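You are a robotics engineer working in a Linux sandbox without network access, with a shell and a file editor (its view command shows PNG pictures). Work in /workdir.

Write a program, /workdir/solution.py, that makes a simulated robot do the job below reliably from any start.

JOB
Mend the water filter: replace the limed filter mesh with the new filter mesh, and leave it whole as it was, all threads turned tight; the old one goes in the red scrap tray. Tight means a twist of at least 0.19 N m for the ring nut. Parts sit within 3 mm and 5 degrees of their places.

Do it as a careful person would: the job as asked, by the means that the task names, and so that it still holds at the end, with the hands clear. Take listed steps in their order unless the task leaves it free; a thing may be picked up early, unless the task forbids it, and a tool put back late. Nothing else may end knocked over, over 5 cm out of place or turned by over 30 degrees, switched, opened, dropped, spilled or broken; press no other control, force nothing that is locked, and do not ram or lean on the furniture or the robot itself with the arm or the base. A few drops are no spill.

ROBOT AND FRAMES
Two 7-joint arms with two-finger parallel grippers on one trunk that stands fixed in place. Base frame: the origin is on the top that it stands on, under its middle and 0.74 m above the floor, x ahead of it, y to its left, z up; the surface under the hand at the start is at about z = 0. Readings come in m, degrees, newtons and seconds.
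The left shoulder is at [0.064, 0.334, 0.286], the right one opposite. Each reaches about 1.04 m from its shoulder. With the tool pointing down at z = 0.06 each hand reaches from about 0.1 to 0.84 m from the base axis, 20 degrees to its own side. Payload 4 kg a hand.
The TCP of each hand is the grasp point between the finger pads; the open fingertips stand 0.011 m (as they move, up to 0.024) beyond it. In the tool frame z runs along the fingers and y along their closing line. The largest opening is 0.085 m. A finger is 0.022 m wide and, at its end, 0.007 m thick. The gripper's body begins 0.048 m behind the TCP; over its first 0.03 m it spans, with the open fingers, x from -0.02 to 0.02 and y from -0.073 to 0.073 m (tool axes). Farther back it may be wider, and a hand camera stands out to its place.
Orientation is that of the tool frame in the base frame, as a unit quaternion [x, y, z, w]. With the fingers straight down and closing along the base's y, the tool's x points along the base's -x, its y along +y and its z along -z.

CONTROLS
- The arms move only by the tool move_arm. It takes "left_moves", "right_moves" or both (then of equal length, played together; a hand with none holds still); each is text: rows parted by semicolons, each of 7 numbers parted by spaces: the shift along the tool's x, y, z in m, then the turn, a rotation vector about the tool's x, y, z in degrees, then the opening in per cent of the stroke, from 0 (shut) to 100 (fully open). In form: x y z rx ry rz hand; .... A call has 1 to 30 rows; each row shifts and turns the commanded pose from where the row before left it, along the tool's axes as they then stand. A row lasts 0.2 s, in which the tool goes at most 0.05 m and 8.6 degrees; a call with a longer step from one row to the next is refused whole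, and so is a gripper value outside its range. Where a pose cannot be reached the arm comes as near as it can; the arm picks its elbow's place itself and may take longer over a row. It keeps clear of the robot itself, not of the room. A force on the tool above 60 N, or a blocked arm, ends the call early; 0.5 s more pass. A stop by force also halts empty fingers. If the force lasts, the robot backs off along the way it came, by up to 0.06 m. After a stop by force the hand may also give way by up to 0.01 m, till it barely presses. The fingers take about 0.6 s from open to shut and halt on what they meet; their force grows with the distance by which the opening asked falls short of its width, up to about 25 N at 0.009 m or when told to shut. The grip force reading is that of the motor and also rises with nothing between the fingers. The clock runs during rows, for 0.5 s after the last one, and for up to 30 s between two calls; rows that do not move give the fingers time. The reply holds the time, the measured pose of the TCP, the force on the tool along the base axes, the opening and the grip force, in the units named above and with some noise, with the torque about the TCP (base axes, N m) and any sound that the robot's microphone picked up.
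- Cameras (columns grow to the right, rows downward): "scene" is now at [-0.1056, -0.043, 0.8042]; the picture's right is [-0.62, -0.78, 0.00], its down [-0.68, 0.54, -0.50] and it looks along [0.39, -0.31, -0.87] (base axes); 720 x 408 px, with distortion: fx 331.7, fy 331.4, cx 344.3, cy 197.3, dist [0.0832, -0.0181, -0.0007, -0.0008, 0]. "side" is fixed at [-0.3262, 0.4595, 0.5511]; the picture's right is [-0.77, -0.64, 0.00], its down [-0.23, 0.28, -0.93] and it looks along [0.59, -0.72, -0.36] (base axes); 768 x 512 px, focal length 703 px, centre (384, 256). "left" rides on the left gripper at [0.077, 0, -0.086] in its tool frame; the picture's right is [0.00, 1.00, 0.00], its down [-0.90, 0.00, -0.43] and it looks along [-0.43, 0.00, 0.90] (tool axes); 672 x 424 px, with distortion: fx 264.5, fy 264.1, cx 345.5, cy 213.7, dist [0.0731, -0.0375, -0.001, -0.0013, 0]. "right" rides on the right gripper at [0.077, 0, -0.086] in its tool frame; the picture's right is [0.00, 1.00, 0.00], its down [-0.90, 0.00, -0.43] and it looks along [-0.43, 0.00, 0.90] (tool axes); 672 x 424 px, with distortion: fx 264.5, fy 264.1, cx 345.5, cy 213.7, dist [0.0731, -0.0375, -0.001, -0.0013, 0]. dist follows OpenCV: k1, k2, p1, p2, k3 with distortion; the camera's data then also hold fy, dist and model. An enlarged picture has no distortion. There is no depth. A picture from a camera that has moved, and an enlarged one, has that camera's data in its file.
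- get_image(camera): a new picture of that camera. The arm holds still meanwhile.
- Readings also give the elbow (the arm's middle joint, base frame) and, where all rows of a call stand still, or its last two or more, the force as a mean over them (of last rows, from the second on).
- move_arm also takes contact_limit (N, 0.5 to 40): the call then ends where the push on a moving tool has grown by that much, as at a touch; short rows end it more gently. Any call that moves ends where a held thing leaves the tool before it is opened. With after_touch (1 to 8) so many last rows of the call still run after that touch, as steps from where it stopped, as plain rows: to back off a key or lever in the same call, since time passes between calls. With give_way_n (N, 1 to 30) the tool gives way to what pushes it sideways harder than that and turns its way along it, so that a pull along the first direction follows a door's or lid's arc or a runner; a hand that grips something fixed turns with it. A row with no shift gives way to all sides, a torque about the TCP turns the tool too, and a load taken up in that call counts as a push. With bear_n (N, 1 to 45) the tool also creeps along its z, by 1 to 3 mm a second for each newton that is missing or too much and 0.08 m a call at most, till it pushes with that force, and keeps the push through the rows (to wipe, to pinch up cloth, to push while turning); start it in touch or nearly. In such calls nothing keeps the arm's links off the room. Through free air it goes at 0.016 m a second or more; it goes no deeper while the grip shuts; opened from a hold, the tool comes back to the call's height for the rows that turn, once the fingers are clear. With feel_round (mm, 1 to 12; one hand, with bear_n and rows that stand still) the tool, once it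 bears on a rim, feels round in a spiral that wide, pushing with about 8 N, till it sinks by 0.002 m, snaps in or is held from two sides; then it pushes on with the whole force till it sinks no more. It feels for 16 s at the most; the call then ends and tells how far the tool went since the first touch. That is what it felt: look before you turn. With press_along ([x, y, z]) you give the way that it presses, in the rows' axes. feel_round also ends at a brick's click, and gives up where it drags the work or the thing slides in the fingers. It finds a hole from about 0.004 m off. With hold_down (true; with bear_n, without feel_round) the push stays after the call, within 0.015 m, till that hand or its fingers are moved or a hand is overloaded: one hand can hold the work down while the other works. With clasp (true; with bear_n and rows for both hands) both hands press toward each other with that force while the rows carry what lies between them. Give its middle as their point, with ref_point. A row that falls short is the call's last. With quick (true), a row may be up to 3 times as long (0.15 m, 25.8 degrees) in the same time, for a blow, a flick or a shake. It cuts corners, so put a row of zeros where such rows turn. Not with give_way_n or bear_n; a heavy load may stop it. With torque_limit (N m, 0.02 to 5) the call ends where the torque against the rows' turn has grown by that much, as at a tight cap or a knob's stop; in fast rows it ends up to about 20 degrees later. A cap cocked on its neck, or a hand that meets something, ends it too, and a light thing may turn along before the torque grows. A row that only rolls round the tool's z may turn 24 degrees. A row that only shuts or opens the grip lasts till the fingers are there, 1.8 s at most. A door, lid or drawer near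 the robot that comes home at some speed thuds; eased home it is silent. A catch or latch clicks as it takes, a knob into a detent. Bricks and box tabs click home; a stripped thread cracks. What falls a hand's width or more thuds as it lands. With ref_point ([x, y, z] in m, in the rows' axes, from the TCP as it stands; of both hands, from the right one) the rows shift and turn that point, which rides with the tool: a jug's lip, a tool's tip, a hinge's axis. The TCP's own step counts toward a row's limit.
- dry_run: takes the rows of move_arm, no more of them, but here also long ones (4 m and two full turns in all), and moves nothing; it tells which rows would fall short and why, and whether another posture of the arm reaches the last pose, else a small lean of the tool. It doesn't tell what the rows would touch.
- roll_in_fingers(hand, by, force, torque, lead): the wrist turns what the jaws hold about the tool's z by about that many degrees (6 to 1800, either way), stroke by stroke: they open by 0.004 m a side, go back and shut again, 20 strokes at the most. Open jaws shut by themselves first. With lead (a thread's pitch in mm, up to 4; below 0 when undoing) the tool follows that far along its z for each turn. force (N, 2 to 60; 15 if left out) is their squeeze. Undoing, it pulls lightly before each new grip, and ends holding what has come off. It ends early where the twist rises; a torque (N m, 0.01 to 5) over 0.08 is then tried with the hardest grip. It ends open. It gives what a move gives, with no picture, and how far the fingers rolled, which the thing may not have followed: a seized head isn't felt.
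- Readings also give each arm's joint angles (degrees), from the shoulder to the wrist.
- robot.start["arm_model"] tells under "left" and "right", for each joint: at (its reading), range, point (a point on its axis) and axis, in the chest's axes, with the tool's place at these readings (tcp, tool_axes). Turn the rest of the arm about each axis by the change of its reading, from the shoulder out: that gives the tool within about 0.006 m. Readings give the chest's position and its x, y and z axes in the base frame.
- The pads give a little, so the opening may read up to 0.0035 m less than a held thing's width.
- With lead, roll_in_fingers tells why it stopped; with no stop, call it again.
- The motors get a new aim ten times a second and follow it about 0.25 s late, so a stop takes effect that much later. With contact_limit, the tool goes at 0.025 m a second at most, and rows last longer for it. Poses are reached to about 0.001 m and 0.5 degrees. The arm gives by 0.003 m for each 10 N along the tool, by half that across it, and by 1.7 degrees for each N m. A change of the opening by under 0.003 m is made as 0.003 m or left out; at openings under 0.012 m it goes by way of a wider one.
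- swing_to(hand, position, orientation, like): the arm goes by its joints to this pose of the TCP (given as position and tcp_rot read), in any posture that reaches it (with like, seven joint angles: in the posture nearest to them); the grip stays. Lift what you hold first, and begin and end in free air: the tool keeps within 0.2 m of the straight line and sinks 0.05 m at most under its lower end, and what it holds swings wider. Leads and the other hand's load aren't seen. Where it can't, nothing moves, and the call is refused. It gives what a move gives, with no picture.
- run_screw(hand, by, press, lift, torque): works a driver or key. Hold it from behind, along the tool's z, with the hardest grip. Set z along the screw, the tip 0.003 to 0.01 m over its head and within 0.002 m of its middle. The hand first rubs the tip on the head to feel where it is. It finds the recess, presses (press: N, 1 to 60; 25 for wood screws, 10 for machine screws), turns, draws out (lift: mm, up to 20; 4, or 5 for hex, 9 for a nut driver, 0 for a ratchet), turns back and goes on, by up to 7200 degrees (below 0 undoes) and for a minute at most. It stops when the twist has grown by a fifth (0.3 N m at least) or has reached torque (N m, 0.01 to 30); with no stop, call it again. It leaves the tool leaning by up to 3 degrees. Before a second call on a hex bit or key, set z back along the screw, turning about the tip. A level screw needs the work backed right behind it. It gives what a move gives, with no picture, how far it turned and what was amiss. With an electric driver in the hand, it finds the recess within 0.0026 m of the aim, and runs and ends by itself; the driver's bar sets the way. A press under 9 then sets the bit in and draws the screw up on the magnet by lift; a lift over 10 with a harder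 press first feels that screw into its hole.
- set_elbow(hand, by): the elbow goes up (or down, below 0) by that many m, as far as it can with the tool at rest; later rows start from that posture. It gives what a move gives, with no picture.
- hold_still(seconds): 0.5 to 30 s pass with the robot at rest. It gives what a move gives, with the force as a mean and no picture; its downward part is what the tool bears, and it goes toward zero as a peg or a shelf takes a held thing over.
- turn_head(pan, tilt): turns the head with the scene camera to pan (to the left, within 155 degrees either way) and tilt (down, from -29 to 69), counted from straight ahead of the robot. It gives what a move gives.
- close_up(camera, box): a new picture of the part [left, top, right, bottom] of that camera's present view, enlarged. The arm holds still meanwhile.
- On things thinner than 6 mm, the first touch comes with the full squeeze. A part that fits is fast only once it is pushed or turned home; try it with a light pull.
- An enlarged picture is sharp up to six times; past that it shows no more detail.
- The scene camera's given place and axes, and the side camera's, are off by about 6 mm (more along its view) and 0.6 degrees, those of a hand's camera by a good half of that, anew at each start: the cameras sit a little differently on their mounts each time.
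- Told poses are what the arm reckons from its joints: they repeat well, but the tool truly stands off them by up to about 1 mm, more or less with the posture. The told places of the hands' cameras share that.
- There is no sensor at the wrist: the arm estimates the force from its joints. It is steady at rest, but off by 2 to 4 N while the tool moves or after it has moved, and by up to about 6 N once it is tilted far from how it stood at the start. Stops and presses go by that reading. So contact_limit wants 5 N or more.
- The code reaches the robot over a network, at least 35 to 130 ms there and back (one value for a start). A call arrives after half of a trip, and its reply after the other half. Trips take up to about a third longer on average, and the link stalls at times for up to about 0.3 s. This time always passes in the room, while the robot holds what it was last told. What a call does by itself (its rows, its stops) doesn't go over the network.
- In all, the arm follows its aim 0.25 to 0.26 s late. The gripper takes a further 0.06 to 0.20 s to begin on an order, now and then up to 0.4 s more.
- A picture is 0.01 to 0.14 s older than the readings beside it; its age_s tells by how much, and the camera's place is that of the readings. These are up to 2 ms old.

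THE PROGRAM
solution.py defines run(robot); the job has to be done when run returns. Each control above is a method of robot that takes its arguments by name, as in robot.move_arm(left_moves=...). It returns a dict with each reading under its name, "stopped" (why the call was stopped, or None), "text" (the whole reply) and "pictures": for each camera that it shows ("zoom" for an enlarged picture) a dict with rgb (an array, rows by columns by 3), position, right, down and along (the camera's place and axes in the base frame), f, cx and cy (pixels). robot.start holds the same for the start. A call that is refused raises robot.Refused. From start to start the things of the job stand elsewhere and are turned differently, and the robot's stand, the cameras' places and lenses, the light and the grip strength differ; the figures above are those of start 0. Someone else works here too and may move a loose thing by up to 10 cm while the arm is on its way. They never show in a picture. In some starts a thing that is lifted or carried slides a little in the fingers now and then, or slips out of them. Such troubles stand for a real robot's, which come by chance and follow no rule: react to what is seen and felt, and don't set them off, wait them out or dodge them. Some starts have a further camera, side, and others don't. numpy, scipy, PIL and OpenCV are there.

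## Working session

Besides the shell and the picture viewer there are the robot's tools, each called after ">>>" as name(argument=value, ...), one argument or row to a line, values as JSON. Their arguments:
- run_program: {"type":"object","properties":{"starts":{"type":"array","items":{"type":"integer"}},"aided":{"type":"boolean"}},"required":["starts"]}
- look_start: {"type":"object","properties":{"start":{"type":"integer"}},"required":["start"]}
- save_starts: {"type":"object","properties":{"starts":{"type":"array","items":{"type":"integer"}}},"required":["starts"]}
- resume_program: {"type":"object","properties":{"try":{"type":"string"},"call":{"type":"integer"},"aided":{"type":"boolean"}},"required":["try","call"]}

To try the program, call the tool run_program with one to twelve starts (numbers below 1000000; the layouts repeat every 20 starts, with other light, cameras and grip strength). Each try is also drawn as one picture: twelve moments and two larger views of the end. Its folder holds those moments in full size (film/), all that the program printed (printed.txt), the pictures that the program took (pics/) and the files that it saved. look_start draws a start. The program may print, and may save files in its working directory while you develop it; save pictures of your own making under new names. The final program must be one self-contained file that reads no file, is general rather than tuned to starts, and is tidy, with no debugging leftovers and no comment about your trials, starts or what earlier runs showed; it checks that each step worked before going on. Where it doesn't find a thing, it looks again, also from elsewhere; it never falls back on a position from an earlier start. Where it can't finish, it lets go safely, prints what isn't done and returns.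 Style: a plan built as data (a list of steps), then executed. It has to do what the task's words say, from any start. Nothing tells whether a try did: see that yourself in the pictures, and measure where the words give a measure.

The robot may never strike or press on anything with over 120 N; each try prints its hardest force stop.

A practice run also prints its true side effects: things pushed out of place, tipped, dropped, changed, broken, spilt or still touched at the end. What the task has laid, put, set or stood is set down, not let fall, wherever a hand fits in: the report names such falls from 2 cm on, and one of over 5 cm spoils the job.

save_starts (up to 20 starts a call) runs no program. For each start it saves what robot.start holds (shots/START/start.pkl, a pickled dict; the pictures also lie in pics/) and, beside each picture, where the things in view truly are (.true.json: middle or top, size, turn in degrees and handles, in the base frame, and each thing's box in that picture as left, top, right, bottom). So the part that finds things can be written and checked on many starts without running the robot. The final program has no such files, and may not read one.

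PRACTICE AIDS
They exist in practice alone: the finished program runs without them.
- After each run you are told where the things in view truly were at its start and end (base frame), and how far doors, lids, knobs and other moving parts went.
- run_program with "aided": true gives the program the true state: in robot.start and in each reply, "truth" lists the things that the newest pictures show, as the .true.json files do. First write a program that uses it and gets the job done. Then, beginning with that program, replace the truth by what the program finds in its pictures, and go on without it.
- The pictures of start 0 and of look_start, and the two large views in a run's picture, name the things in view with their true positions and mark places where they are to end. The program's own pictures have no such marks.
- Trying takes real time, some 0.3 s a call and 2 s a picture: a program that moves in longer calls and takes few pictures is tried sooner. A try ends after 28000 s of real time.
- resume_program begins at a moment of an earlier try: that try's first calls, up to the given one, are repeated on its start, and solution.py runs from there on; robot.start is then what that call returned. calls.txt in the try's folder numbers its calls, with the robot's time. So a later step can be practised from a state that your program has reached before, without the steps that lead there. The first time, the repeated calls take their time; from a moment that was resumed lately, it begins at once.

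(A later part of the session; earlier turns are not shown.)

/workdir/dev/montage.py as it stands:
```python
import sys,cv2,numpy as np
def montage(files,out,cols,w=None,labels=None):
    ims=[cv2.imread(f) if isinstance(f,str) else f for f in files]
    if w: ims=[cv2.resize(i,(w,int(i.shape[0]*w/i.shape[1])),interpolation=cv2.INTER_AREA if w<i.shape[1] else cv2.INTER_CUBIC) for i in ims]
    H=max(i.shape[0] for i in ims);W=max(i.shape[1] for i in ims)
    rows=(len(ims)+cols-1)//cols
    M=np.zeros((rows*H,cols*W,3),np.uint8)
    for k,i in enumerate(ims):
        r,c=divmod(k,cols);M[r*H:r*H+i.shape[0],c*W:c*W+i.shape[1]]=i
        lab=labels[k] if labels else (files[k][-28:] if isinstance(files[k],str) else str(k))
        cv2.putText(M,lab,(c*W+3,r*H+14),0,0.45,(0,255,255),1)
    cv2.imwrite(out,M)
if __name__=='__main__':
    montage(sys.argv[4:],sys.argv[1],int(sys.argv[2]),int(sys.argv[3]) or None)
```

```bash
cd /workdir && cat src/60_job.py; cat dev/log.py dev/drop.py dev/sum.py
```

```text
# ---------------------------------------------------------------------------- the job

STAND_OFF = 0.07        # from this far back a hand looks at what it is about to take
PARK = np.array([0.36, 0.0, 0.36, 0.0, 0.0])
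TILTS = (0.0, 15.0, -15.0, 25.0, -25.0, 35.0, -35.0, 45.0, 55.0)
# How things show from afar: colour, height of it, least and most area, and the distance to the bare bench round them.
PATCHES = {"filter": ("blue", 0.04, (6e-4, 5e-3), 0.1),
           "new mesh": ("green", 0.035, (8e-5, 1.8e-3), 0.045),
           "scrap tray": ("red", 0.02, (3e-3, 4e-2), 0.125)}


class Job:
    """The steps of the work, and the looking and handling that they are made of."""

    def __init__(self, robot):
        self.link = Link(robot)
        self.arms = [Arm(self.link, side) for side in ("right", "left")]
        self.eyes = {arm: Eye(arm) for arm in self.arms}
        self.bench = self.room = self.worker = self.heading = self.hold = None
        self.parked = set()

    # choosing poses and going there

    def costs(self, arm, poses, opening, posts):
        """How awkward each pose is, with the way out along the fingers; endless where it cannot be had."""
        gaps = np.min([self.room.gap(arm, drawn_back(poses, back), opening, posts) for back in (0.0, STAND_OFF)], axis=0)
        twist = np.abs(wrap(poses[:, 3] - arm.azimuth(poses)))
        costs = np.abs(poses[:, 4]) / 25.0 + twist / 100.0 - np.minimum(gaps, 0.03) / 0.008
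        return np.where((gaps > 0.002) & (twist < 145.0), costs, np.inf)

    def ranked(self, arm, poses, opening, posts):
        costs = self.costs(arm, poses, opening, posts) if len(poses) else []
        return [poses[k] for k in np.argsort(costs) if np.isfinite(costs[k])]

    def filter_pose(self, z, twist=0.0):
        return np.array([*self.bench.filter, z, self.heading + twist, 0.0])

    def go(self, arm, goal):
        """Bring a hand to a pose by a clear way; tell whether there was one."""
        if abs(arm.twist()) > 150.0:
            arm.unwind()
        arm.lift_elbow()
        load = self.hold.balls if self.hold and self.hold.arm is arm else np.zeros((0, 4))
        for poses in islice(self.room.routes(arm, goal, arm.width, self.bench.posts(), load), 7):
            if arm.in_reach(poses):
                self.parked.discard(arm)
                arm.follow(poses)
                self.check_hold()
                if np.linalg.norm(arm.position - goal[:3]) > 0.01:
                    raise Setback(f"the {arm.side} hand was stopped on its way")
                arm.lift_elbow()
                return True
        return False

    def go_to_one(self, arm, poses, offset=lambda pose: pose):
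        """Go to the first of these poses, offset, to which there is a way; give that pose, or None."""
        if poses:
            self.withdraw(but=arm)
        return next((pose for pose in poses[:6] if self.go(arm, offset(pose))), None)

    def go_to_filter(self, pose):
        if self.go_to_one(self.worker, [pose]) is None:
            raise Trouble("the hand finds no way to the filter")

    def free_spots(self):
        """Points of bare bench near the filter on which the working hand can take a part from above."""
        spots, posts = self.room.spots[::3], self.bench.posts()
        apart = np.min([np.linalg.norm(spots[:, :2] - post[:2], axis=-1) - post[2] for post in posts], axis=0)
        distance = np.linalg.norm(spots[:, :2] - self.bench.filter, axis=-1)
        near = [k for k in np.argsort(distance) if apart[k] > 0.05][:400]
        poses = poses_at(spots[near] + 0.025 * UP, HEADINGS[::4], [0.0])
        gaps = self.room.gap(self.worker, poses, STROKE, posts).reshape(len(near), -1)
        costs = (distance[near] / 0.1 - np.clip(gaps, 0.0, 0.07).mean(axis=1) / 0.015
                 - np.minimum(apart[near], 0.08) / 0.02 - np.minimum(spots[near, 0], 0.2) / 0.08)
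        return spots[near][[k for k in np.argsort(costs) if gaps[k].max() > 0.008][::4]]

    # looking

    def head_picture(self, pan):
        self.link.call("turn_head", pan=pan, tilt=60)
        return Picture(self.link.call("get_image", camera="scene")["pictures"]["scene"])

    def bench_views(self):
        """The bench as the head sees it, ahead and to both sides, and then as the hands do."""
        robot = np.vstack([MAST_BALLS] + [arm.body() for arm in self.arms])
        for pan in (0, -45, 45):
            yield BenchView(self.head_picture(pan), robot)
        for eye in self.eyes.values():
            yield BenchView(eye.wide(), robot)

    def locate(self, *names):
        """The first view of the bench, and the points of each of these things, from as many views as it takes."""
        found, first = {}, None
        for view in self.bench_views():
            first = first or view
            for name in set(names) - found.keys():
                for points in view.patches(*PATCHES[name])[:1]:
                    found[name] = points
            if len(found) == len(names):
                return first, *(found[name] for name in names)
        raise Trouble(f"the {' and the '.join(set(names) - found.keys())} cannot be seen")

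    def look_at(self, arm, part):
        """Measure a part that should be before the hand; if it is not there, search for it and begin anew."""
        bench, believed = self.bench, self.bench.places[part]
        picture = self.eyes[arm].close(part.middle(believed), 0.06)
        sight = Sight(picture, part.shape)
        if bench.on_filter(believed):
            if part is not NUT:
                bench.see_seal(picture)
            fit = bench.see_on_filter(sight, part, believed.foot[2])
        elif bench.aloft(part):
            fit = sight.fit(believed, 0.004, turns=np.eye(3))
        else:
            fit = bench.see_at_rest(sight, part, part.middle(believed), 0.035, believed.axis)
        if not fit:
            self.search(arm, part)
            raise Setback(f"the {part.name} was not where it should be")
        bench.places[part] = fit.place
        return fit.place

    def search(self, arm, part):
        """Look for a part, round where it was last known and then farther off."""
        best = Fit()
        for fit in self.sightings(arm, part):
            if fit.match > best.match and self.room.is_open(part.middle(fit.place)):
                best = fit
            if best.match > PLAIN:
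                break
        if not best:
            raise Trouble(f"the {part.name} cannot be found")
        self.bench.places[part] = best.place

    def sightings(self, arm, part):
        """The best fits of a part in pictures from more and more places."""
        bench, near = self.bench, part.middle(self.bench.places[part]) * (1, 1, 0)
        poses = self.ranked(arm, drawn_back(poses_at(near, HEADINGS, TILTS), 0.21), arm.width, bench.posts())
        for _ in range(2):
            pose = self.go_to_one(arm, poses)
            if pose is not None:
                sight = Sight(self.eyes[arm].close(near, 0.13), part.shape)
                yield bench.see_at_rest(sight, part, near, 0.16)
                yield bench.see_on_filter(sight, part, part.seat)
                if np.linalg.norm(near[:2] - bench.filter) < 2 * HEAD_RADIUS:
                    yield bench.see_caught(sight, part)
                poses = [other for other in poses if abs(wrap(other[3] - pose[3])) > 100.0]
        self.withdraw()
        whole = self.head_picture(0)
        tiles = near + np.array([(x, y, 0.0) for x in 0.22 * np.arange(-2, 3) for y in 0.22 * np.arange(-2, 3)])
        for centre in sorted(tiles, key=lambda centre: np.linalg.norm(centre - near)):
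            if whole.shows(whole.project(centre)) and np.linalg.norm(centre) < 1.0:
                sight = Sight(Picture(self.link.enlarged("scene", whole, centre, 0.16)), part.shape)
                yield bench.see_at_rest(sight, part, centre, 0.16)

    def see_in_hand(self):
        """A picture of the held part, and the place at which it shows there, or None."""
        hold = self.hold
        believed, (x, y, z) = Place(hold.place.foot + hold.arm.axes @ hold.bias, hold.place.axis), hold.arm.axes.T
        middle = hold.part.middle(believed)
        picture = self.eyes[hold.arm].close(middle, 0.06)
        sight = Sight(picture, hold.part.shape)
        near = sight.fit(believed, 0.0015, turns=(y,))
        slides = np.mgrid[-0.012:0.0121:0.002, -0.01:0.0201:0.002, -0.8:0.81:0.1].reshape(3, -1, 1)
        axes = Rotation.from_rotvec(slides[2] * y).apply(believed.axis)
        far = sight.best(middle + slides[0] * x + slides[1] * z, axes, 0.002, turns=(y,))
        fit = far if far.weight > near.weight + 0.03 else near
        return picture, fit.place if fit.match > 0.8 * SURE else None

    def look_in_hand(self):
        """Measure how the held part sits in the fingers, where it may have slid or turned; give the picture."""
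        hold, axis = self.hold, self.hold.inside.axis
        picture, seen = self.see_in_hand()
        if seen:
            hold.note(Place(seen.foot - hold.arm.axes @ hold.bias, seen.axis))
        if hold.inside.axis @ axis < 0.99:
            raise Setback(f"the {hold.part.name} has turned in the fingers")
        return picture

    # handling

    def check_hold(self):
        """If the part has left the fingers, search for it and begin anew."""
        hold = self.hold
        if hold and not hold.firm:
            self.hold, self.bench.places[hold.part] = None, standing(hold.lowest)
            hold.arm.fingers(hold.part.opening)
            hold.arm.move(shifted(hold.arm.pose, 0.04 * UP))
            self.search(hold.arm, hold.part)
            raise Setback(f"the {hold.part.name} slipped out of the fingers")

    def approach(self, arm, part, poses):
        """Bring the open fingers round a part, by the first grasp that has a way to it; tell whether one had."""
        believed = self.bench.places[part]
        planned = self.go_to_one(arm, poses, lambda pose: drawn_back(pose, STAND_OFF))
        if planned is None:
            return False
        arm.fingers(part.opening)
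        seen = self.look_at(arm, part)
        grasp = grasps(part, seen, planned[4:], planned[3:4])[0]
        alike = abs(seen.axis @ believed.axis) if part.reversible else seen.axis @ believed.axis
        if np.linalg.norm(grasp[:3] - planned[:3]) > 0.01 or alike < 0.97:
            raise Setback(f"the {part.name} is not quite where it was thought to be")
        if self.bench.on_filter(seen) and part in (NUT, BOWL):
            grasp[:2] = (grasp[:2] + self.bench.filter) / 2
        arm.settle(drawn_back(grasp, STAND_OFF))
        if not arm.feel(grasp) and not arm.feel(grasp):
            arm.move(drawn_back(grasp, STAND_OFF))
            raise Setback(f"the fingers met something on the way to the {part.name}")
        return True

    def take(self, arm, part, poses):
        """Grasp a part and lift it clear; tell whether the hand could get to it."""
        if not self.approach(arm, part, poses):
            return False
        place = self.bench.places[part]
        clear = part.over + 0.02 if self.bench.aloft(part) else 0.05
        if part is NUT and self.bench.on_filter(place):
            place = self.unscrew(arm)
        else:
            arm.fingers(0.0)
        hold = Hold(arm, part, place)
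        if not hold.firm:
            self.let_go(arm, part)
            raise Setback(f"the fingers did not get the {part.name}")
        self.hold = hold
        del self.bench.places[part]
        # The part has not moved yet, so its first sight tells how far off the camera sees it.
        _, seen = self.see_in_hand()
        if seen and np.linalg.norm(seen.at(part.grip) - hold.place.at(part.grip)) < 0.008:
            hold.bias = (seen.at(part.grip) - hold.place.at(part.grip)) @ arm.axes
        arm.move(shifted(arm.pose, max(clear - hold.lowest[2], 0.02) * UP), step=0.008)
        self.check_hold()
        return True

    def pick_up(self, part, tilts=(0.0,)):
        """Take a part: if it stands, by the working hand at one of these tilts; else as can be done."""
        bench, place = self.bench, self.bench.places[part]
        arms = sorted(self.arms, key=lambda arm: arm is not self.worker)
        if part in (NUT, BOWL) and bench.on_filter(place):
            ways = [(self.worker, grasps(part, place, [0.0], [self.heading]), False)]
        else:
            if place.upright:
                ways = [(self.worker, grasps(part, place, [tilt]), False) for tilt in tilts]
            else:
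                ways = [(arm, righting_grasps(part, place), False) for arm in arms]
            ways += [(arm, grasps(part, place, TILTS), False) for arm in arms]
            ways += [(arm, grasps(part, place, TILTS[:3]), True) for arm in arms]
        for arm, poses, tight in ways:
            if self.take(arm, part, self.ranked(arm, poses, part.opening, bench.posts(part.middle(place), tight))):
                return
        raise Trouble(f"no hand can get to the {part.name}")

    def unscrew(self, arm):
        """Undo the ring nut till it is off its thread and still held; give its place then."""
        foot = self.bench.places[NUT].foot
        for _ in range(4):
            start = arm.position[2]
            reply = arm.work("roll_in_fingers", hand=arm.side, by=-600, force=25, lead=-NUT_PITCH_MM)
            if "still held" in reply["text"]:
                arm.opening = 0.0
                return standing(self.bench.filter, arm.position[2] - NUT.grip)
            foot[2] = min(foot[2] + arm.position[2] - start, NUT.seat)
            arm.fingers(NUT.opening)
            arm.unwind()
            arm.settle(self.filter_pose(foot[2] + NUT.grip))
        self.let_go(arm, NUT)
        raise Setback("the ring nut has not come off")

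    def let_go(self, arm, part):
        """Open the fingers and draw them back."""
        if self.hold:
            self.hold, self.bench.places[part] = None, self.hold.place
        arm.fingers(part.opening)
        arm.move(drawn_back(arm.pose, STAND_OFF))

    def lower(self, point, heading, pitch, height):
        """Bring the held part to a height over a point and down till it touches; give what is left to go."""
        hold = self.hold
        hold.arm.settle(hold.poses(point + height * UP, [heading], pitch)[0])
        self.check_hold()
        for _ in range(2):
            hold.arm.feel(hold.poses(point - 0.008 * UP, [heading], pitch)[0])
            self.check_hold()
            if hold.lowest[2] - point[2] < 0.002:
                break
        return hold.lowest[2] - point[2]

    def resting_poses(self, points, pitch):
        """Poses that rest the held part on these points; if not upright, so that it can be righted from there."""
        hold, part = self.hold, self.hold.part

        def serves(pose):
            place = hold.place_at(pose[:3], axes_of(pose))
            return place.upright or self.ranked(self.worker, righting_grasps(part, place), part.opening, self.bench.posts())

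        for point in points:
< truncated lines 299-371 >
...        raised = np.array([start[0] - 0.02, start[1], PARK[2], start[3], 0.0])
            drawn_in = np.array([PARK[0] + 0.02, start[1], PARK[2], 0.6 * start[3], 0.0])
            if not arm.follow(arm.sweep([start, raised, drawn_in, PARK])):
                raise Setback(f"the {arm.side} arm did not reach its resting place")
            arm.lift_elbow()
            self.parked.add(arm)

    def survey(self):
        """Find the filter, the tray and the new mesh, and map what else stands on the bench."""
        view, nut, tray, new_mesh = self.locate("filter", "scrap tray", "new mesh")
        self.bench = Bench(nut.mean(axis=0)[:2], tray, new_mesh.mean(axis=0))
        self.room = Room(self.arms, view, self.bench.posts())

    def measure_filter(self):
        """Choose the working hand, and find the filter's axis and that camera's error from several views."""
        bench = self.bench

        def awkwardness(arm):
            at_filter = self.costs(arm, poses_at((*bench.filter, 0.066), HEADINGS, [0.0]), STROKE, bench.posts(bench.filter))
            at_tray = self.costs(arm, poses_at((*bench.tray, 0.05), HEADINGS, TILTS), OLD_MESH.opening, bench.posts(bench.tray))
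            return np.median(at_filter) + at_tray.min() + abs(np.linalg.norm(bench.filter - arm.shoulder[:2]) - 0.45) / 0.2

        arm = self.worker = min(self.arms, key=awkwardness)
        self.heading = arm.azimuth(np.append(bench.filter, 0.0))
        sightings = []
        for z, twist in ((0.22, 0.0), (0.14, 90.0), (0.2, 45.0), (0.14, -90.0), (0.14, 0.0)):
            if self.go(arm, self.filter_pose(z, twist)):
                near, reach = bench.places[NUT].foot, 0.012 if sightings else 0.05
                sight = Sight(self.eyes[arm].close(near, 0.045 + reach), NUT_SHAPE)
                fit = sight.on_level(NUT, near, reach)
                if fit.match > 0.8 * SURE:
                    sightings.append((sight.picture, fit.place.at(NUT.height)))
                    bench.move_filter(sight.raised(fit, NUT_TIGHT_Z - fit.place.foot[2]).place.foot[:2])
        if len(sightings) < 3:
            raise Setback("the ring nut was not seen from enough sides")
        point, misfit = self.eyes[arm].calibrate(sightings, NUT_TIGHT_Z + NUT.height)
        bench.move_filter(point[:2])
        if misfit > 2.5:
            raise Setback("the views of the ring nut do not agree")

    def put_aside(self, part):
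        """Take a part off the filter and set it on the bench."""
        if not self.hold and self.bench.aloft(part):
            self.pick_up(part)
        if self.hold:
            self.set_aside()

    def scrap(self, part):
        """Stand a part in the tray."""
        bench, eye = self.bench, self.eyes[self.worker]
        if self.hold or not bench.in_tray(part.middle(bench.places[part])):
            self.fetch(part, np.append(bench.tray, TRAY_FLOOR), HEADINGS, TILTS)
            point, heading, _ = self.hover([np.append(bench.tray, TRAY_FLOOR)], 0.09, [0.0])
            if not bench.see_tray(eye.wide()):
                self.withdraw()
                bench.move_tray(self.locate("scrap tray")[1])
                raise Setback("the scrap tray was not where it should be")
            if np.linalg.norm(bench.tray - point[:2]) > 0.02:
                raise Setback("the scrap tray is not quite where it was thought to be")
            self.set_down((point + np.append(bench.tray, TRAY_FLOOR)) / 2, heading, 0.0, TRAY_RIM + 0.015)
            bench.see_tray(eye.wide())
        if not bench.in_tray(part.middle(bench.places[part])):
            raise Setback(f"the {part.name} is not in the tray")

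    def fit(self, part):
        """Put a part on the filter head, and see that it sits there."""
        if self.bench.seated(part):
            self.go_to_filter(self.filter_pose(part.seat + part.grip + STAND_OFF))
        else:
            self.put_on(part)
        self.look_at(self.worker, part)
        if not self.bench.seated(part):
            raise Setback(f"the {part.name} does not sit right")

    def tighten(self):
        """Screw the ring nut home."""
        arm, places = self.worker, self.bench.places
        if self.hold or not self.bench.on_filter(places[NUT]):
            self.fit(NUT)
        if not self.approach(arm, NUT, [self.filter_pose(places[NUT].foot[2] + NUT.grip)]):
            raise Trouble("the hand finds no way to the filter")
        start = arm.position[2]
        for _ in range(3):
            reply = arm.work("roll_in_fingers", hand=arm.side, by=600, force=25, lead=NUT_PITCH_MM, torque=NUT_TORQUE)
            if reply["stopped"]:
                break
        places[NUT].foot[2] = max(places[NUT].foot[2] + arm.position[2] - start, NUT_TIGHT_Z)
        self.let_go(arm, NUT)
        arm.unwind()
        home = self.look_at(arm, NUT).foot[2] < NUT_TIGHT_Z + 0.0025
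        tight = "torque asked for" in reply["text"]
        if tight and not home:
            self.pick_up(NUT)
            raise Setback("the ring nut jammed on its thread")
        if not tight:
            raise Setback("the ring nut is not tight yet")

    def withdraw(self, but=None):
        """Bring the arms to their resting places."""
        for arm in self.arms:
            if arm is not but and arm not in self.parked:
                if not self.go(arm, arm.unpolar(PARK)):
                    raise Trouble(f"the {arm.side} arm finds no way back")
                self.parked.add(arm)

    def give_up(self):
        """Set down what is held, on a free spot or else where it is, and draw the hands clear."""
        with suppress(Setback, Trouble, self.link.robot.Refused):
            if self.hold:
                self.set_aside()
        with suppress(Setback, Trouble, self.link.robot.Refused):
            if self.hold:
                self.hold.arm.feel(shifted(self.hold.arm.pose, -(self.hold.lowest[2] + 0.005) * UP))
                self.let_go(self.hold.arm, self.hold.part)
            if self.room:
                self.withdraw()


PLAN = [
    ("move the hands out of the view", Job.park),
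    ("look over the bench", Job.survey),
    ("measure the filter", Job.measure_filter),
    ("unscrew the ring nut and put it aside", Job.put_aside, NUT),
    ("lift off the bowl and put it aside", Job.put_aside, BOWL),
    ("put the limed mesh in the scrap tray", Job.scrap, OLD_MESH),
    ("fit the new mesh", Job.fit, NEW_MESH),
    ("fit the bowl", Job.fit, BOWL),
    ("put the ring nut on", Job.fit, NUT),
    ("tighten the ring nut", Job.tighten),
    ("draw the hands clear", Job.withdraw),
]
ATTEMPTS = 15


def carry_out(job, text, step, *parts):
    for _ in range(ATTEMPTS):
        try:
            return step(job, *parts)
        except Setback as setback:
            print(f"To {text}: {setback}; going on from there.")
    raise Trouble("it went wrong too often")


def run(robot):
    job = Job(robot)
    for number, entry in enumerate(PLAN):
        try:
            carry_out(job, *entry)
        except (Trouble, robot.Refused) as trouble:
            job.give_up()
            print(f"Stopped: {trouble}. Not done: {'; '.join(rest[0] for rest in PLAN[number:])}.")
            return
    print("The filter is mended.")


# ---- dev: logging against the truth (the truth is not used for control)
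import pickle as _pk, time as _time
np.set_printoptions(precision=1,suppress=True,linewidth=200)
_LOG=[];_T={};_N=[1];_J=[None];_TAG=[''];_OUT=[];_M=[0]
def _say(*a): _OUT.append('%4d %5.0f '%(_N[0],_J[0].link.readings['t'])+' '.join(str(x) for x in a))
_print=print
def print(*a): _say('##',*a);_print(*a) if not _QUIET or not a[0].startswith('To ') else 0
_QUIET=True
_call=Link.call
def _c(self,control,**a):
    r=_call(self,control,**a)
    for t in r.get('truth') or []:
        o=_T.get(t['name']);h=_J[0].hold
        if o and 'centre' in t and t['name'] in('scrap tray','leaflet','filter head') and np.linalg.norm(np.subtract(o['centre'],t['centre']))>.0025: _say('MOVED',t['name'],o['centre'],t['centre'])
        _T[t['name']]=t
    if r.get('stopped') and 'changed by as much' not in r['stopped']: _say('stop',control,r['stopped'][:170])
    elif r.get('stopped'): _say('touch z',r[[k for k in a if k.endswith('_moves')][0][:-5]+'position'][2])
    if control=='dry_run' and 'fall short' in r['text']: _say('dry',r['text'][:200].replace('\n',' '))
    ex=[l for l in r['text'].split('\n') if l.startswith(('fingers rolled','the left tool','the right tool','sound','heard')) or 'microphone' in l]
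    if ex: _say(ex,[round(x.twist()) for x in _J[0].arms] if control.startswith('roll') else '')
    if control in('get_image','close_up'):
        j=_J[0];pic=dict(list(r['pictures'].values())[0])
        for x,e in j.eyes.items():
            if x.side==a['camera']: pic['position']=x.position+x.axes@e.offset
        _LOG.append(dict(n=_N[0],pic=pic,tool={x.side:(x.position,x.axes,x.width) for x in j.arms},hold=j.hold and (j.hold.part.name,j.hold.inside.foot,j.hold.inside.axis,j.hold.bias),truth=r.get('truth'),tag=_TAG[0],cam=a['camera'],mount={x.side:e.mount.copy() for x,e in j.eyes.items()},
                         bench=j.bench and (j.bench.filter.copy(),j.bench.tray_outline,{p.name:(q.foot.copy(),q.axis) for p,q in j.bench.places.items()})))
    _N[0]+=1
    return r
Link.call=_c
_init=Job.__init__
def _i(self,robot): _J[0]=self;_init(self,robot)
Job.__init__=_i
def _err(part,place):
    t=_T.get(part.name)
    return 'tilt %.0f'%np.degrees(np.arccos(min(1,place.axis[2]))) if not t else 'err %s tilt %.0f/%s'%((place.at(part.height/2)-t['centre'])*1e3,np.degrees(np.arccos(np.clip(place.axis[2],-1,1))),t['tilt'])
_fit=Sight.fit;_best=Sight.best
def _f(self,*a,**k):
    r=_fit(self,*a,**k);_M.append(round(float(r.match),2));return r
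def _b(self,*a,**k):
    n=len(_M);r=_best(self,*a,**k);_M[n:]=[round(float(r.match),2)];return r
Sight.fit=_f;Sight.best=_b
def _wrap(name,after):
    f=getattr(Job,name)
    def g(self,*a,**k):
        _TAG[0]=name+' '+' '.join(x.name for x in a if isinstance(x,Part))+(self.hold.part.name if self.hold and name.endswith('_in_hand') else '');del _M[:]
        pre=(self.hold and self.hold.inside, self.bench and {p:q.foot.copy() for p,q in self.bench.places.items()}, self.bench and self.bench.filter.copy(),_time.process_time())
        try: r=f(self,*a,**k)
        except (Setback,Trouble): _say('FAILED',name,_M[:],[(t['centre'],t['tilt']) for x in a if isinstance(x,Part) for t in [_T.get(x.name)] if t]);raise
        after(self,r,pre,*a);_TAG[0]='-';return r
    setattr(Job,name,g)
_wrap('look_at',lambda s,r,pre,arm,p:_say('look',arm.side[0],p.name,(r.foot*1e3).round(),'shift',(r.foot-pre[1][p])*1e3,_err(p,r),_M[:],'cpu %.0f'%(_time.process_time()-pre[3])))
_wrap('search',lambda s,r,pre,arm,p:_say('SEARCH',p.name,(p.middle(s.bench.places[p])*1e3).round(),_err(p,s.bench.places[p]),_M[:],'cpu %.0f'%(_time.process_time()-pre[3])))
_wrap('look_in_hand',lambda s,r,pre:_say('hand',s.hold.part.name,s.hold.inside.foot*1e3,'slid',(s.hold.inside.foot-pre[0].foot)*1e3,'lean %.1f'%s.hold.lean,_err(s.hold.part,s.hold.place),_M[:]))
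_see=Job.see_in_hand
def _sh(self):
    first=not _TAG[0].startswith('look_in_hand')
    if first: _TAG[0]='see_in_hand '+self.hold.part.name;del _M[:]
    r=_see(self);h=self.hold
    if first: _say('ref ',h.part.name,r[1] and (r[1].at(h.part.grip)-h.place.at(h.part.grip))@h.arm.axes*1e3,h.arm.side[0],'tilt %.0f lean %.0f w %.1f'%(h.arm.pose[4],h.lean,h.arm.width*1e3),_err(h.part,h.place),_M[:])
    _TAG[0]='-'
    return r
Job.see_in_hand=_sh
_tray=Bench.see_tray
def _t(self,p):
    r=_tray(self,p);_say('tray',r,self.tray*1e3,np.array(cv2.minAreaRect(self.tray_outline)[1])*1e3,_T.get('scrap tray',{}).get('centre'));return r
Bench.see_tray=_t
_seal=Bench.see_seal
def _s(self,p):
    o=self.filter.copy();_seal(self,p);_say('  seal',(self.filter-o)*1e3,_M[-1:]);del _M[-1:]
Bench.see_seal=_s
_cal=Eye.calibrate
def _k(self,sg,h):
    r=_cal(self,sg,h);_say('calib',self.arm.side,len(sg),self.mount[:3]*1e3,np.degrees(self.mount[3:]),r[0]*1e3,'misfit %.2f'%r[1],_M[:],_T.get('ring nut',{}).get('centre'));return r
Eye.calibrate=_k
_co=carry_out
_STEP=['']
def carry_out(job,text,*a): _say('==',text);del _M[:];_STEP[0]=text;return _co(job,text,*a)
_run=run
def run(robot):
    try: _run(robot)
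    finally:
        _say('cpu',_time.process_time());open('log.txt','w').write('\n'.join(_OUT)+'\n');_pk.dump(_LOG,open('log.pkl','wb'))

# ---- dev: drop the carried part on purpose, once in chosen steps, to practise the recovery
_follow=Arm.follow;_DONE=set();_RNG=[None];_LEFT={}
DROP_STEPS=('unscrew','lift off','put the limed','fit the new','fit the bowl','put the ring')
def _fo(self,poses,**k):
    j=_J[0];h=j.hold
    if _RNG[0] is None: _RNG[0]=np.random.default_rng(int(abs(np.asarray(j.link.robot.start['pictures']['left']['rgb'])[::7,::7].astype(int).sum())))
    step=_STEP[0]
    if step not in _LEFT: _LEFT[step]=_RNG[0].integers(2,26) if step.startswith(DROP_STEPS) and _RNG[0].random()<DROP_P else 10**6
    if not h or h.arm is not self or k or step in _DONE: return _follow(self,poses,**k)
    if _LEFT[step]>=len(poses): _LEFT[step]-=len(poses);return _follow(self,poses)
    n=max(int(_LEFT[step]),1);_DONE.add(step)
    rows=self.rows(poses[:n+2])[:30];o=min(100,100*(h.part.width+.02)/STROKE)
    text='; '.join(' '.join('%.6f'%v for v in [*r,o if i>=n-1 else 0]) for i,r in enumerate(rows))
    j.link.call('move_arm',**{self.side+'_moves':text});self.take_bearings();_say('DROP',h.part.name,(h.lowest*1e3).round())
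    j.link.call('move_arm',**self.moves([[0,0,-.02,0,0,0]]));self.take_bearings()
    self.fingers(0.0);return False
Arm.follow=_fo
DROP_P=0.6
import sys,re,glob
import numpy as np
for run in sys.argv[1:]:
    print('=====',run)
    for l in open(run+'/log.txt'):
        l=l.rstrip();w=l.split()
        if len(w)<3: continue
        k=w[2];show=False
        def vec(name):
            m=re.search(name+r' \[([^\]]*)\]',l);return np.array([float(x) for x in m.group(1).split()]) if m else np.zeros(3)
        ms=re.findall(r'\[([-0-9., ]*)\]',l)
        if k in('##','MOVED','SEARCH','dry','DROP','FAILED'): show=True
        elif k=='calib': l=re.sub(r'(misfit \S+).*',r'\1',l);show=True
        elif k=='stop': show=not any(s in l for s in('come off its thread','sank and bears again','rose to the torque'))
        elif k in('look','hand','ref'):
            best=max([float(x) for x in ms[-1].split(',') if x.strip()] or [0])
            show=np.linalg.norm(vec('err'))>3.5 or best<.45 or (k=='hand' and np.linalg.norm(vec('slid'))>2.5) or (k=='look' and np.linalg.norm(vec('shift'))>15) or 'None' in l
        elif 'since the first touch' in l: l=re.sub(r"\['the (\w+) tool went since the first touch:",'felt',l);show=True
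        elif 'rolled' in l: show=abs(float(re.search(r'rolled: ([-0-9.]+)',l).group(1)))!=600 and '-200.0' not in l
        elif k.startswith('['): show=True
        if show: print(re.sub(r' +',' ',l)[:210])
```

```bash
cd /workdir && sed -n 290,378p src/60_job.py
```

```text
    def resting_poses(self, points, pitch):
        """Poses that rest the held part on these points; if not upright, so that it can be righted from there."""
        hold, part = self.hold, self.hold.part

        def serves(pose):
            place = hold.place_at(pose[:3], axes_of(pose))
            return place.upright or self.ranked(self.worker, righting_grasps(part, place), part.opening, self.bench.posts())

        for point in points:
            poses = self.ranked(hold.arm, hold.poses(point, HEADINGS, pitch), part.opening, self.bench.posts(point))
            yield from islice(filter(serves, poses), 2)

    def hover(self, points, height, pitches):
        """Bring the held part to a height over the first point that has a way; give point, heading and pitch."""
        hold = self.hold
        for pitch in pitches:
            poses = list(islice(self.resting_poses(points, pitch), 6))
            pose = self.go_to_one(hold.arm, poses, lambda pose: shifted(pose, height * UP))
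            if pose is not None:
                return hold.part.lowest(hold.place_at(pose[:3], axes_of(pose))), pose[3], pitch
        raise Trouble(f"the {hold.arm.side} hand finds no way to set the {hold.part.name} down")

    def set_down(self, point, heading, pitch, height):
        """Rest the held part on the point under it, and see how it has come to rest."""
        arm, part = self.hold.arm, self.hold.part
        self.look_in_hand()
        if self.lower(point, heading, pitch, height) > 0.012:
            arm.move(shifted(arm.pose, height * UP))
            self.room.give_up_spot(point)
            raise Setback(f"something is under the {part.name}")
        self.let_go(arm, part)
        self.look_at(arm, part)

    def set_aside(self):
        self.set_down(*self.hover(self.free_spots(), 0.03, self.hold.pitches), 0.03)

    def fetch(self, part, point, headings, tilts):
        """Get a part into the working hand so that it can be stood on a point, by way of a free spot if need be."""
        worker = self.worker

        def cost(poses):
            return self.costs(worker, poses, part.opening, self.bench.posts(point)).min()

        costs = {tilt: cost(poses_at(point + part.grip * UP, headings, [tilt])) for tilt in tilts}
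        for _ in range(6):
            hold = self.hold
            if hold and hold.arm is worker and abs(hold.lean) < max(tilts) + 7.0 and cost(hold.poses(point, headings)) < np.inf:
                return
            if hold:
                self.set_aside()
            self.pick_up(part, [tilt for tilt in sorted(costs, key=costs.get) if costs[tilt] < np.inf])
        raise Trouble(f"no hand can bring the {part.name} to its place")

    def put_on(self, part):
        """Bring a part over the filter head, lower it till it is home, and let it go."""
        arm, bench, height = self.worker, self.bench, part.over + 0.012 - part.seat
        self.fetch(part, np.append(bench.filter, part.seat), [self.heading], TILTS[:3])
        hold = self.hold
        self.go_to_filter(hold.poses(np.append(bench.filter, part.seat + height + 0.008), [self.heading])[0])
        picture = self.look_in_hand()
        if part is NEW_MESH:
            bench.see_seal(picture)
        if self.lower(np.append(bench.filter, part.seat), self.heading, 0.0, height) > 0.002:
            arm.work("move_arm", **arm.moves([[0.0] * 6] * 15), bear_n=5, feel_round=4, press_along=list(-arm.axes[2]))
            self.check_hold()
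        if hold.place.foot[2] - part.seat > 0.002:
            with suppress(Setback):
                self.look_in_hand()
        if hold.place.foot[2] - part.seat > 0.003 or hold.place.axis[2] < 0.99:
            arm.move(shifted(arm.pose, (part.seat + height - hold.lowest[2]) * UP), step=0.008)
            self.check_hold()
            self.set_aside()
            raise Setback(f"the {part.name} did not go home")
        self.let_go(arm, part)

    # the steps

    def park(self):
        """Raise both hands and turn them to their own sides."""
        for arm in self.arms:
            start = arm.polar(arm.pose, arm.twist())
            raised = np.array([start[0] - 0.02, start[1], PARK[2], start[3], 0.0])
            drawn_in = np.array([PARK[0] + 0.02, start[1], PARK[2], 0.6 * start[3], 0.0])
            if not arm.follow(arm.sweep([start, raised, drawn_in, PARK])):
                raise Setback(f"the {arm.side} arm did not reach its resting place")
            arm.lift_elbow()
            self.parked.add(arm)

    def survey(self):
```

```bash
cd /workdir && cat src/*.py dev/log.py > solution.py && python3 -c "import solution" && ls runs | tail -5; cat dev/ed.py; cat dev/t4.py; cat dev/lib.py
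```

```text
017_start33
017_start34
017_start35
017_start36
017_start38
def sub(f,a,b,n=1):
    f='/workdir/'+f;s=open(f).read();assert s.count(a)>=1,(f,a);open(f,'w').write(s.replace(a,b) if n==0 else s.replace(a,b,n))
exec(open('dev/lib.py').read())
PARTS={p.name:p for p in(NUT,BOWL,OLD_MESH,NEW_MESH)}
L=pickle.load(open(sys.argv[1]+'/log.pkl','rb'))
ns=[int(x) for x in sys.argv[2:]]
ims=[];labs=[]
for e in L:
    if ns and e['n'] not in ns: continue
    if not ns and not e['tag'].startswith('look_in_hand'): continue
    name=[p for p in PARTS if p in e['tag']]
    P=Picture(e['pic'],e['mount'].get(e['cam'],np.zeros(6)))
    im=P.rgb[:,:,::-1].astype(np.uint8).copy()
    if name and e['truth']:
        p=PARTS[name[0]];t={t['name']:t for t in e['truth']}.get(p.name)
        if t:
            S=Sight(P,p.shape);im=draw(S,np.array(t['centre'])-p.height/2*UP,UP)
    ims.append(im);labs.append('%d %s'%(e['n'],e['tag']))
montage(ims,'view/a.png',3,labels=labs)
print(labs)
import sys,glob,pickle,json,re,time,os
sys.path.insert(0,'/workdir/dev')
from montage import montage
for _f in sorted(glob.glob('/workdir/src/*.py')): exec(compile(open(_f).read(),_f,'exec'))
np.set_printoptions(precision=4,suppress=True,linewidth=200)
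def load(f):
    d=json.load(open(f[:-4]+'.json'));d={k:(np.array(v) if isinstance(v,list) else v) for k,v in d.items()}
    d['rgb']=cv2.imread(f)[:,:,::-1].copy();return d
def draw(S,foot,axis,im=None,col=(0,0,255)):
    if im is None: im=S.picture.rgb[:,:,::-1].astype(np.uint8).copy()
    px,_,sh=S.trace(np.array([foot],float),np.array([axis],float),S.shape.rings,S.shape.walls)
    for p in px[0][sh[0]]:
        if np.abs(p).max()<3000: cv2.circle(im,(int(p[0]*16),int(p[1]*16)),16,col,-1,cv2.LINE_AA,4)
    return im
```

>>> run_program(
  starts=[22,4,10,18,21,37],
  aided=true,
)

```text
start 22: the program ran to its end; ended at 429 s after 162 calls; force stops 0; side effects: none; picture: runs/018_start22/film.png
truly, at the start (base frame, m): new filter mesh middle [0.292, 0.05, 0.027], turned -5.0 degrees; filter bowl middle [0.215, -0.2, 0.079], turned -90.0 degrees; ring nut middle [0.215, -0.2, 0.052], turned -90.0 degrees; limed filter mesh middle [0.215, -0.2, 0.07], turned -90.0 degrees; red scrap tray top [0.23, -0.39, 0.004], turned -90.0 degrees; leaflet middle [0.598, 0.04, 0.133], turned -95.0 degrees; scrap tray middle [0.23, -0.39, 0.018], turned -90.0 degrees; filter head middle [0.215, -0.2, 0.032], turned -90.0 degrees
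truly, at the end (base frame, m): new filter mesh middle [0.215, -0.2, 0.07], turned -19.0 degrees; filter bowl middle [0.215, -0.2, 0.079], turned -90.0 degrees; ring nut middle [0.215, -0.2, 0.052], turned 150.0 degrees; limed filter mesh middle [0.23, -0.393, 0.031], turned -101.0 degrees; red scrap tray top [0.23, -0.39, 0.004], turned -90.0 degrees; scrap tray middle [0.23, -0.39, 0.018], turned -90.0 degrees; filter head middle [0.215, -0.2, 0.032], turned -90.0 degrees; parts bin middle [0.665, 0.44, 0.035], turned -91.0 degrees; leaflet middle [0.598, 0.04, 0.133], turned -95.0 degrees; flange nut middle [0.666, 0.463, 0.009], turned -93.0 degrees
The filter is mended.

start 4: the program ran to its end; ended at 593 s after 298 calls; force stops 0; side effects: none; picture: runs/018_start4/film.png
truly, at the start (base frame, m): new filter mesh middle [0.095, -0.095, 0.027], turned -156.0 degrees; filter bowl middle [0.165, -0.2, 0.079], turned -90.0 degrees; ring nut middle [0.165, -0.2, 0.052], turned -90.0 degrees; limed filter mesh middle [0.165, -0.2, 0.07], turned -90.0 degrees; red scrap tray top [0.18, -0.39, 0.004], turned -90.0 degrees; leaflet middle [0.51, 0.026, 0.133], turned -101.0 degrees; scrap tray middle [0.18, -0.39, 0.018], turned -90.0 degrees; filter head middle [0.165, -0.2, 0.032], turned -90.0 degrees
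truly, at the end (base frame, m): new filter mesh middle [0.164, -0.2, 0.07], turned -13.0 degrees; filter bowl middle [0.165, -0.201, 0.079], turned -98.0 degrees; ring nut middle [0.231, -0.184, 0.019], turned 168.0 degrees; limed filter mesh middle [0.185, -0.39, 0.031], turned -150.0 degrees; red scrap tray top [0.18, -0.39, 0.004], turned -90.0 degrees; parts bin middle [0.615, 0.44, 0.035], turned -91.0 degrees; leaflet middle [0.51, 0.026, 0.133], turned -101.0 degrees; flange nut middle [0.615, 0.464, 0.009], turned -93.0 degrees; scrap tray middle [0.18, -0.39, 0.018], turned -90.0 degrees; filter head middle [0.165, -0.2, 0.032], turned -90.0 degrees
Stopped: it went wrong too often. Not done: put the ring nut on; tighten the ring nut; draw the hands clear.

start 10: the program ran to its end; ended at 330 s after 268 calls; force stops 0; side effects: none; picture: runs/018_start10/film.png
truly, at the start (base frame, m): new filter mesh middle [0.881, 0.177, 0.027], turned -64.0 degrees; filter bowl middle [0.35, 0.085, 0.079], turned 180.0 degrees; ring nut middle [0.35, 0.085, 0.052], turned 180.0 degrees; limed filter mesh middle [0.35, 0.085, 0.07], turned 180.0 degrees; red scrap tray top [0.16, 0.07, 0.004], turned -180.0 degrees; filter head middle [0.35, 0.085, 0.032], turned 180.0 degrees; leaflet middle [0.595, -0.253, 0.133], turned -164.0 degrees; scrap tray middle [0.16, 0.07, 0.018], turned -180.0 degrees
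truly, at the end (base frame, m): new filter mesh middle [0.413, -0.086, 0.027], turned -123.0 degrees; filter bowl middle [0.269, 0.25, 0.033], turned -161.0 degrees; ring nut middle [0.509, -0.031, 0.009], turned 36.0 degrees; limed filter mesh middle [0.158, 0.065, 0.031], turned -166.0 degrees; red scrap tray top [0.16, 0.07, 0.004], turned -180.0 degrees; leaflet middle [0.595, -0.253, 0.133], turned -164.0 degrees; filter head middle [0.35, 0.085, 0.032], turned -180.0 degrees
Stopped: no hand can get to the new filter mesh. Not done: fit the new mesh; fit the bowl; put the ring nut on; tighten the ring nut; draw the hands clear.

start 18: the program ran to its end; ended at 481 s after 191 calls; force stops 0; side effects: none; picture: runs/018_start18/film.png
truly, at the start (base frame, m): new filter mesh middle [0.061, 0.242, 0.027], turned 145.0 degrees; filter bowl middle [0.215, -0.05, 0.079], turned -90.0 degrees; ring nut middle [0.215, -0.05, 0.052], turned -90.0 degrees; limed filter mesh middle [0.215, -0.05, 0.07], turned -90.0 degrees; red scrap tray top [0.23, -0.24, 0.004], turned -90.0 degrees; leaflet middle [0.502, 0.194, 0.133], turned -98.0 degrees; scrap tray middle [0.23, -0.24, 0.018], turned -90.0 degrees; filter head middle [0.215, -0.05, 0.032], turned -90.0 degrees
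truly, at the end (base frame, m): new filter mesh middle [0.215, -0.05, 0.07], turned 48.0 degrees; filter bowl middle [0.215, -0.05, 0.079], turned -62.0 degrees; ring nut middle [0.215, -0.05, 0.052], turned 151.0 degrees; limed filter mesh middle [0.234, -0.238, 0.031], turned -90.0 degrees; red scrap tray top [0.23, -0.24, 0.004], turned -90.0 degrees; leaflet middle [0.502, 0.194, 0.133], turned -98.0 degrees; scrap tray middle [0.23, -0.24, 0.018], turned -90.0 degrees
The filter is mended.

start 21: the program ran to its end; ended at 487 s after 189 calls; force stops 0; side effects: none; picture: runs/018_start21/film.png
truly, at the start (base frame, m): new filter mesh middle [0.243, 0.177, 0.027], turned -146.0 degrees; filter bowl middle [0.215, -0.1, 0.079], turned -90.0 degrees; ring nut middle [0.215, -0.1, 0.052], turned -90.0 degrees; limed filter mesh middle [0.215, -0.1, 0.07], turned -90.0 degrees; red scrap tray top [0.23, -0.29, 0.004], turned -90.0 degrees; leaflet middle [0.576, 0.14, 0.133], turned -108.0 degrees; scrap tray middle [0.23, -0.29, 0.018], turned -90.0 degrees
truly, at the end (base frame, m): new filter mesh middle [0.215, -0.1, 0.07], turned -80.0 degrees; filter bowl middle [0.215, -0.1, 0.079], turned 0.0 degrees; ring nut middle [0.215, -0.1, 0.052], turned 150.0 degrees; limed filter mesh middle [0.23, -0.281, 0.031], turned -89.0 degrees; red scrap tray top [0.23, -0.29, 0.004], turned -90.0 degrees; leaflet middle [0.576, 0.14, 0.133], turned -108.0 degrees; scrap tray middle [0.23, -0.29, 0.018], turned -90.0 degrees
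The filter is mended.

start 37: the program ran to its end; ended at 541 s after 222 calls; force stops 0; side effects: none; picture: runs/018_start37/film.png
truly, at the start (base frame, m): new filter mesh middle [0.308, 0.248, 0.027], turned -3.0 degrees; filter bowl middle [0.215, -0.05, 0.079], turned -90.0 degrees; ring nut middle [0.215, -0.05, 0.052], turned -90.0 degrees; limed filter mesh middle [0.215, -0.05, 0.07], turned -90.0 degrees; red scrap tray top [0.23, -0.24, 0.004], turned -90.0 degrees; filter head middle [0.215, -0.05, 0.032], turned -90.0 degrees; leaflet middle [0.658, 0.209, 0.133], turned -96.0 degrees; scrap tray middle [0.23, -0.24, 0.018], turned -90.0 degrees
truly, at the end (base frame, m): new filter mesh middle [0.215, -0.05, 0.07], turned -56.0 degrees; filter bowl middle [0.215, -0.05, 0.079], turned -50.0 degrees; ring nut middle [0.215, -0.05, 0.052], turned 151.0 degrees; limed filter mesh middle [0.23, -0.243, 0.031], turned -90.0 degrees; red scrap tray top [0.23, -0.24, 0.004], turned -90.0 degrees; leaflet middle [0.658, 0.209, 0.133], turned -96.0 degrees; scrap tray middle [0.23, -0.24, 0.018], turned -90.0 degrees
The filter is mended.
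```

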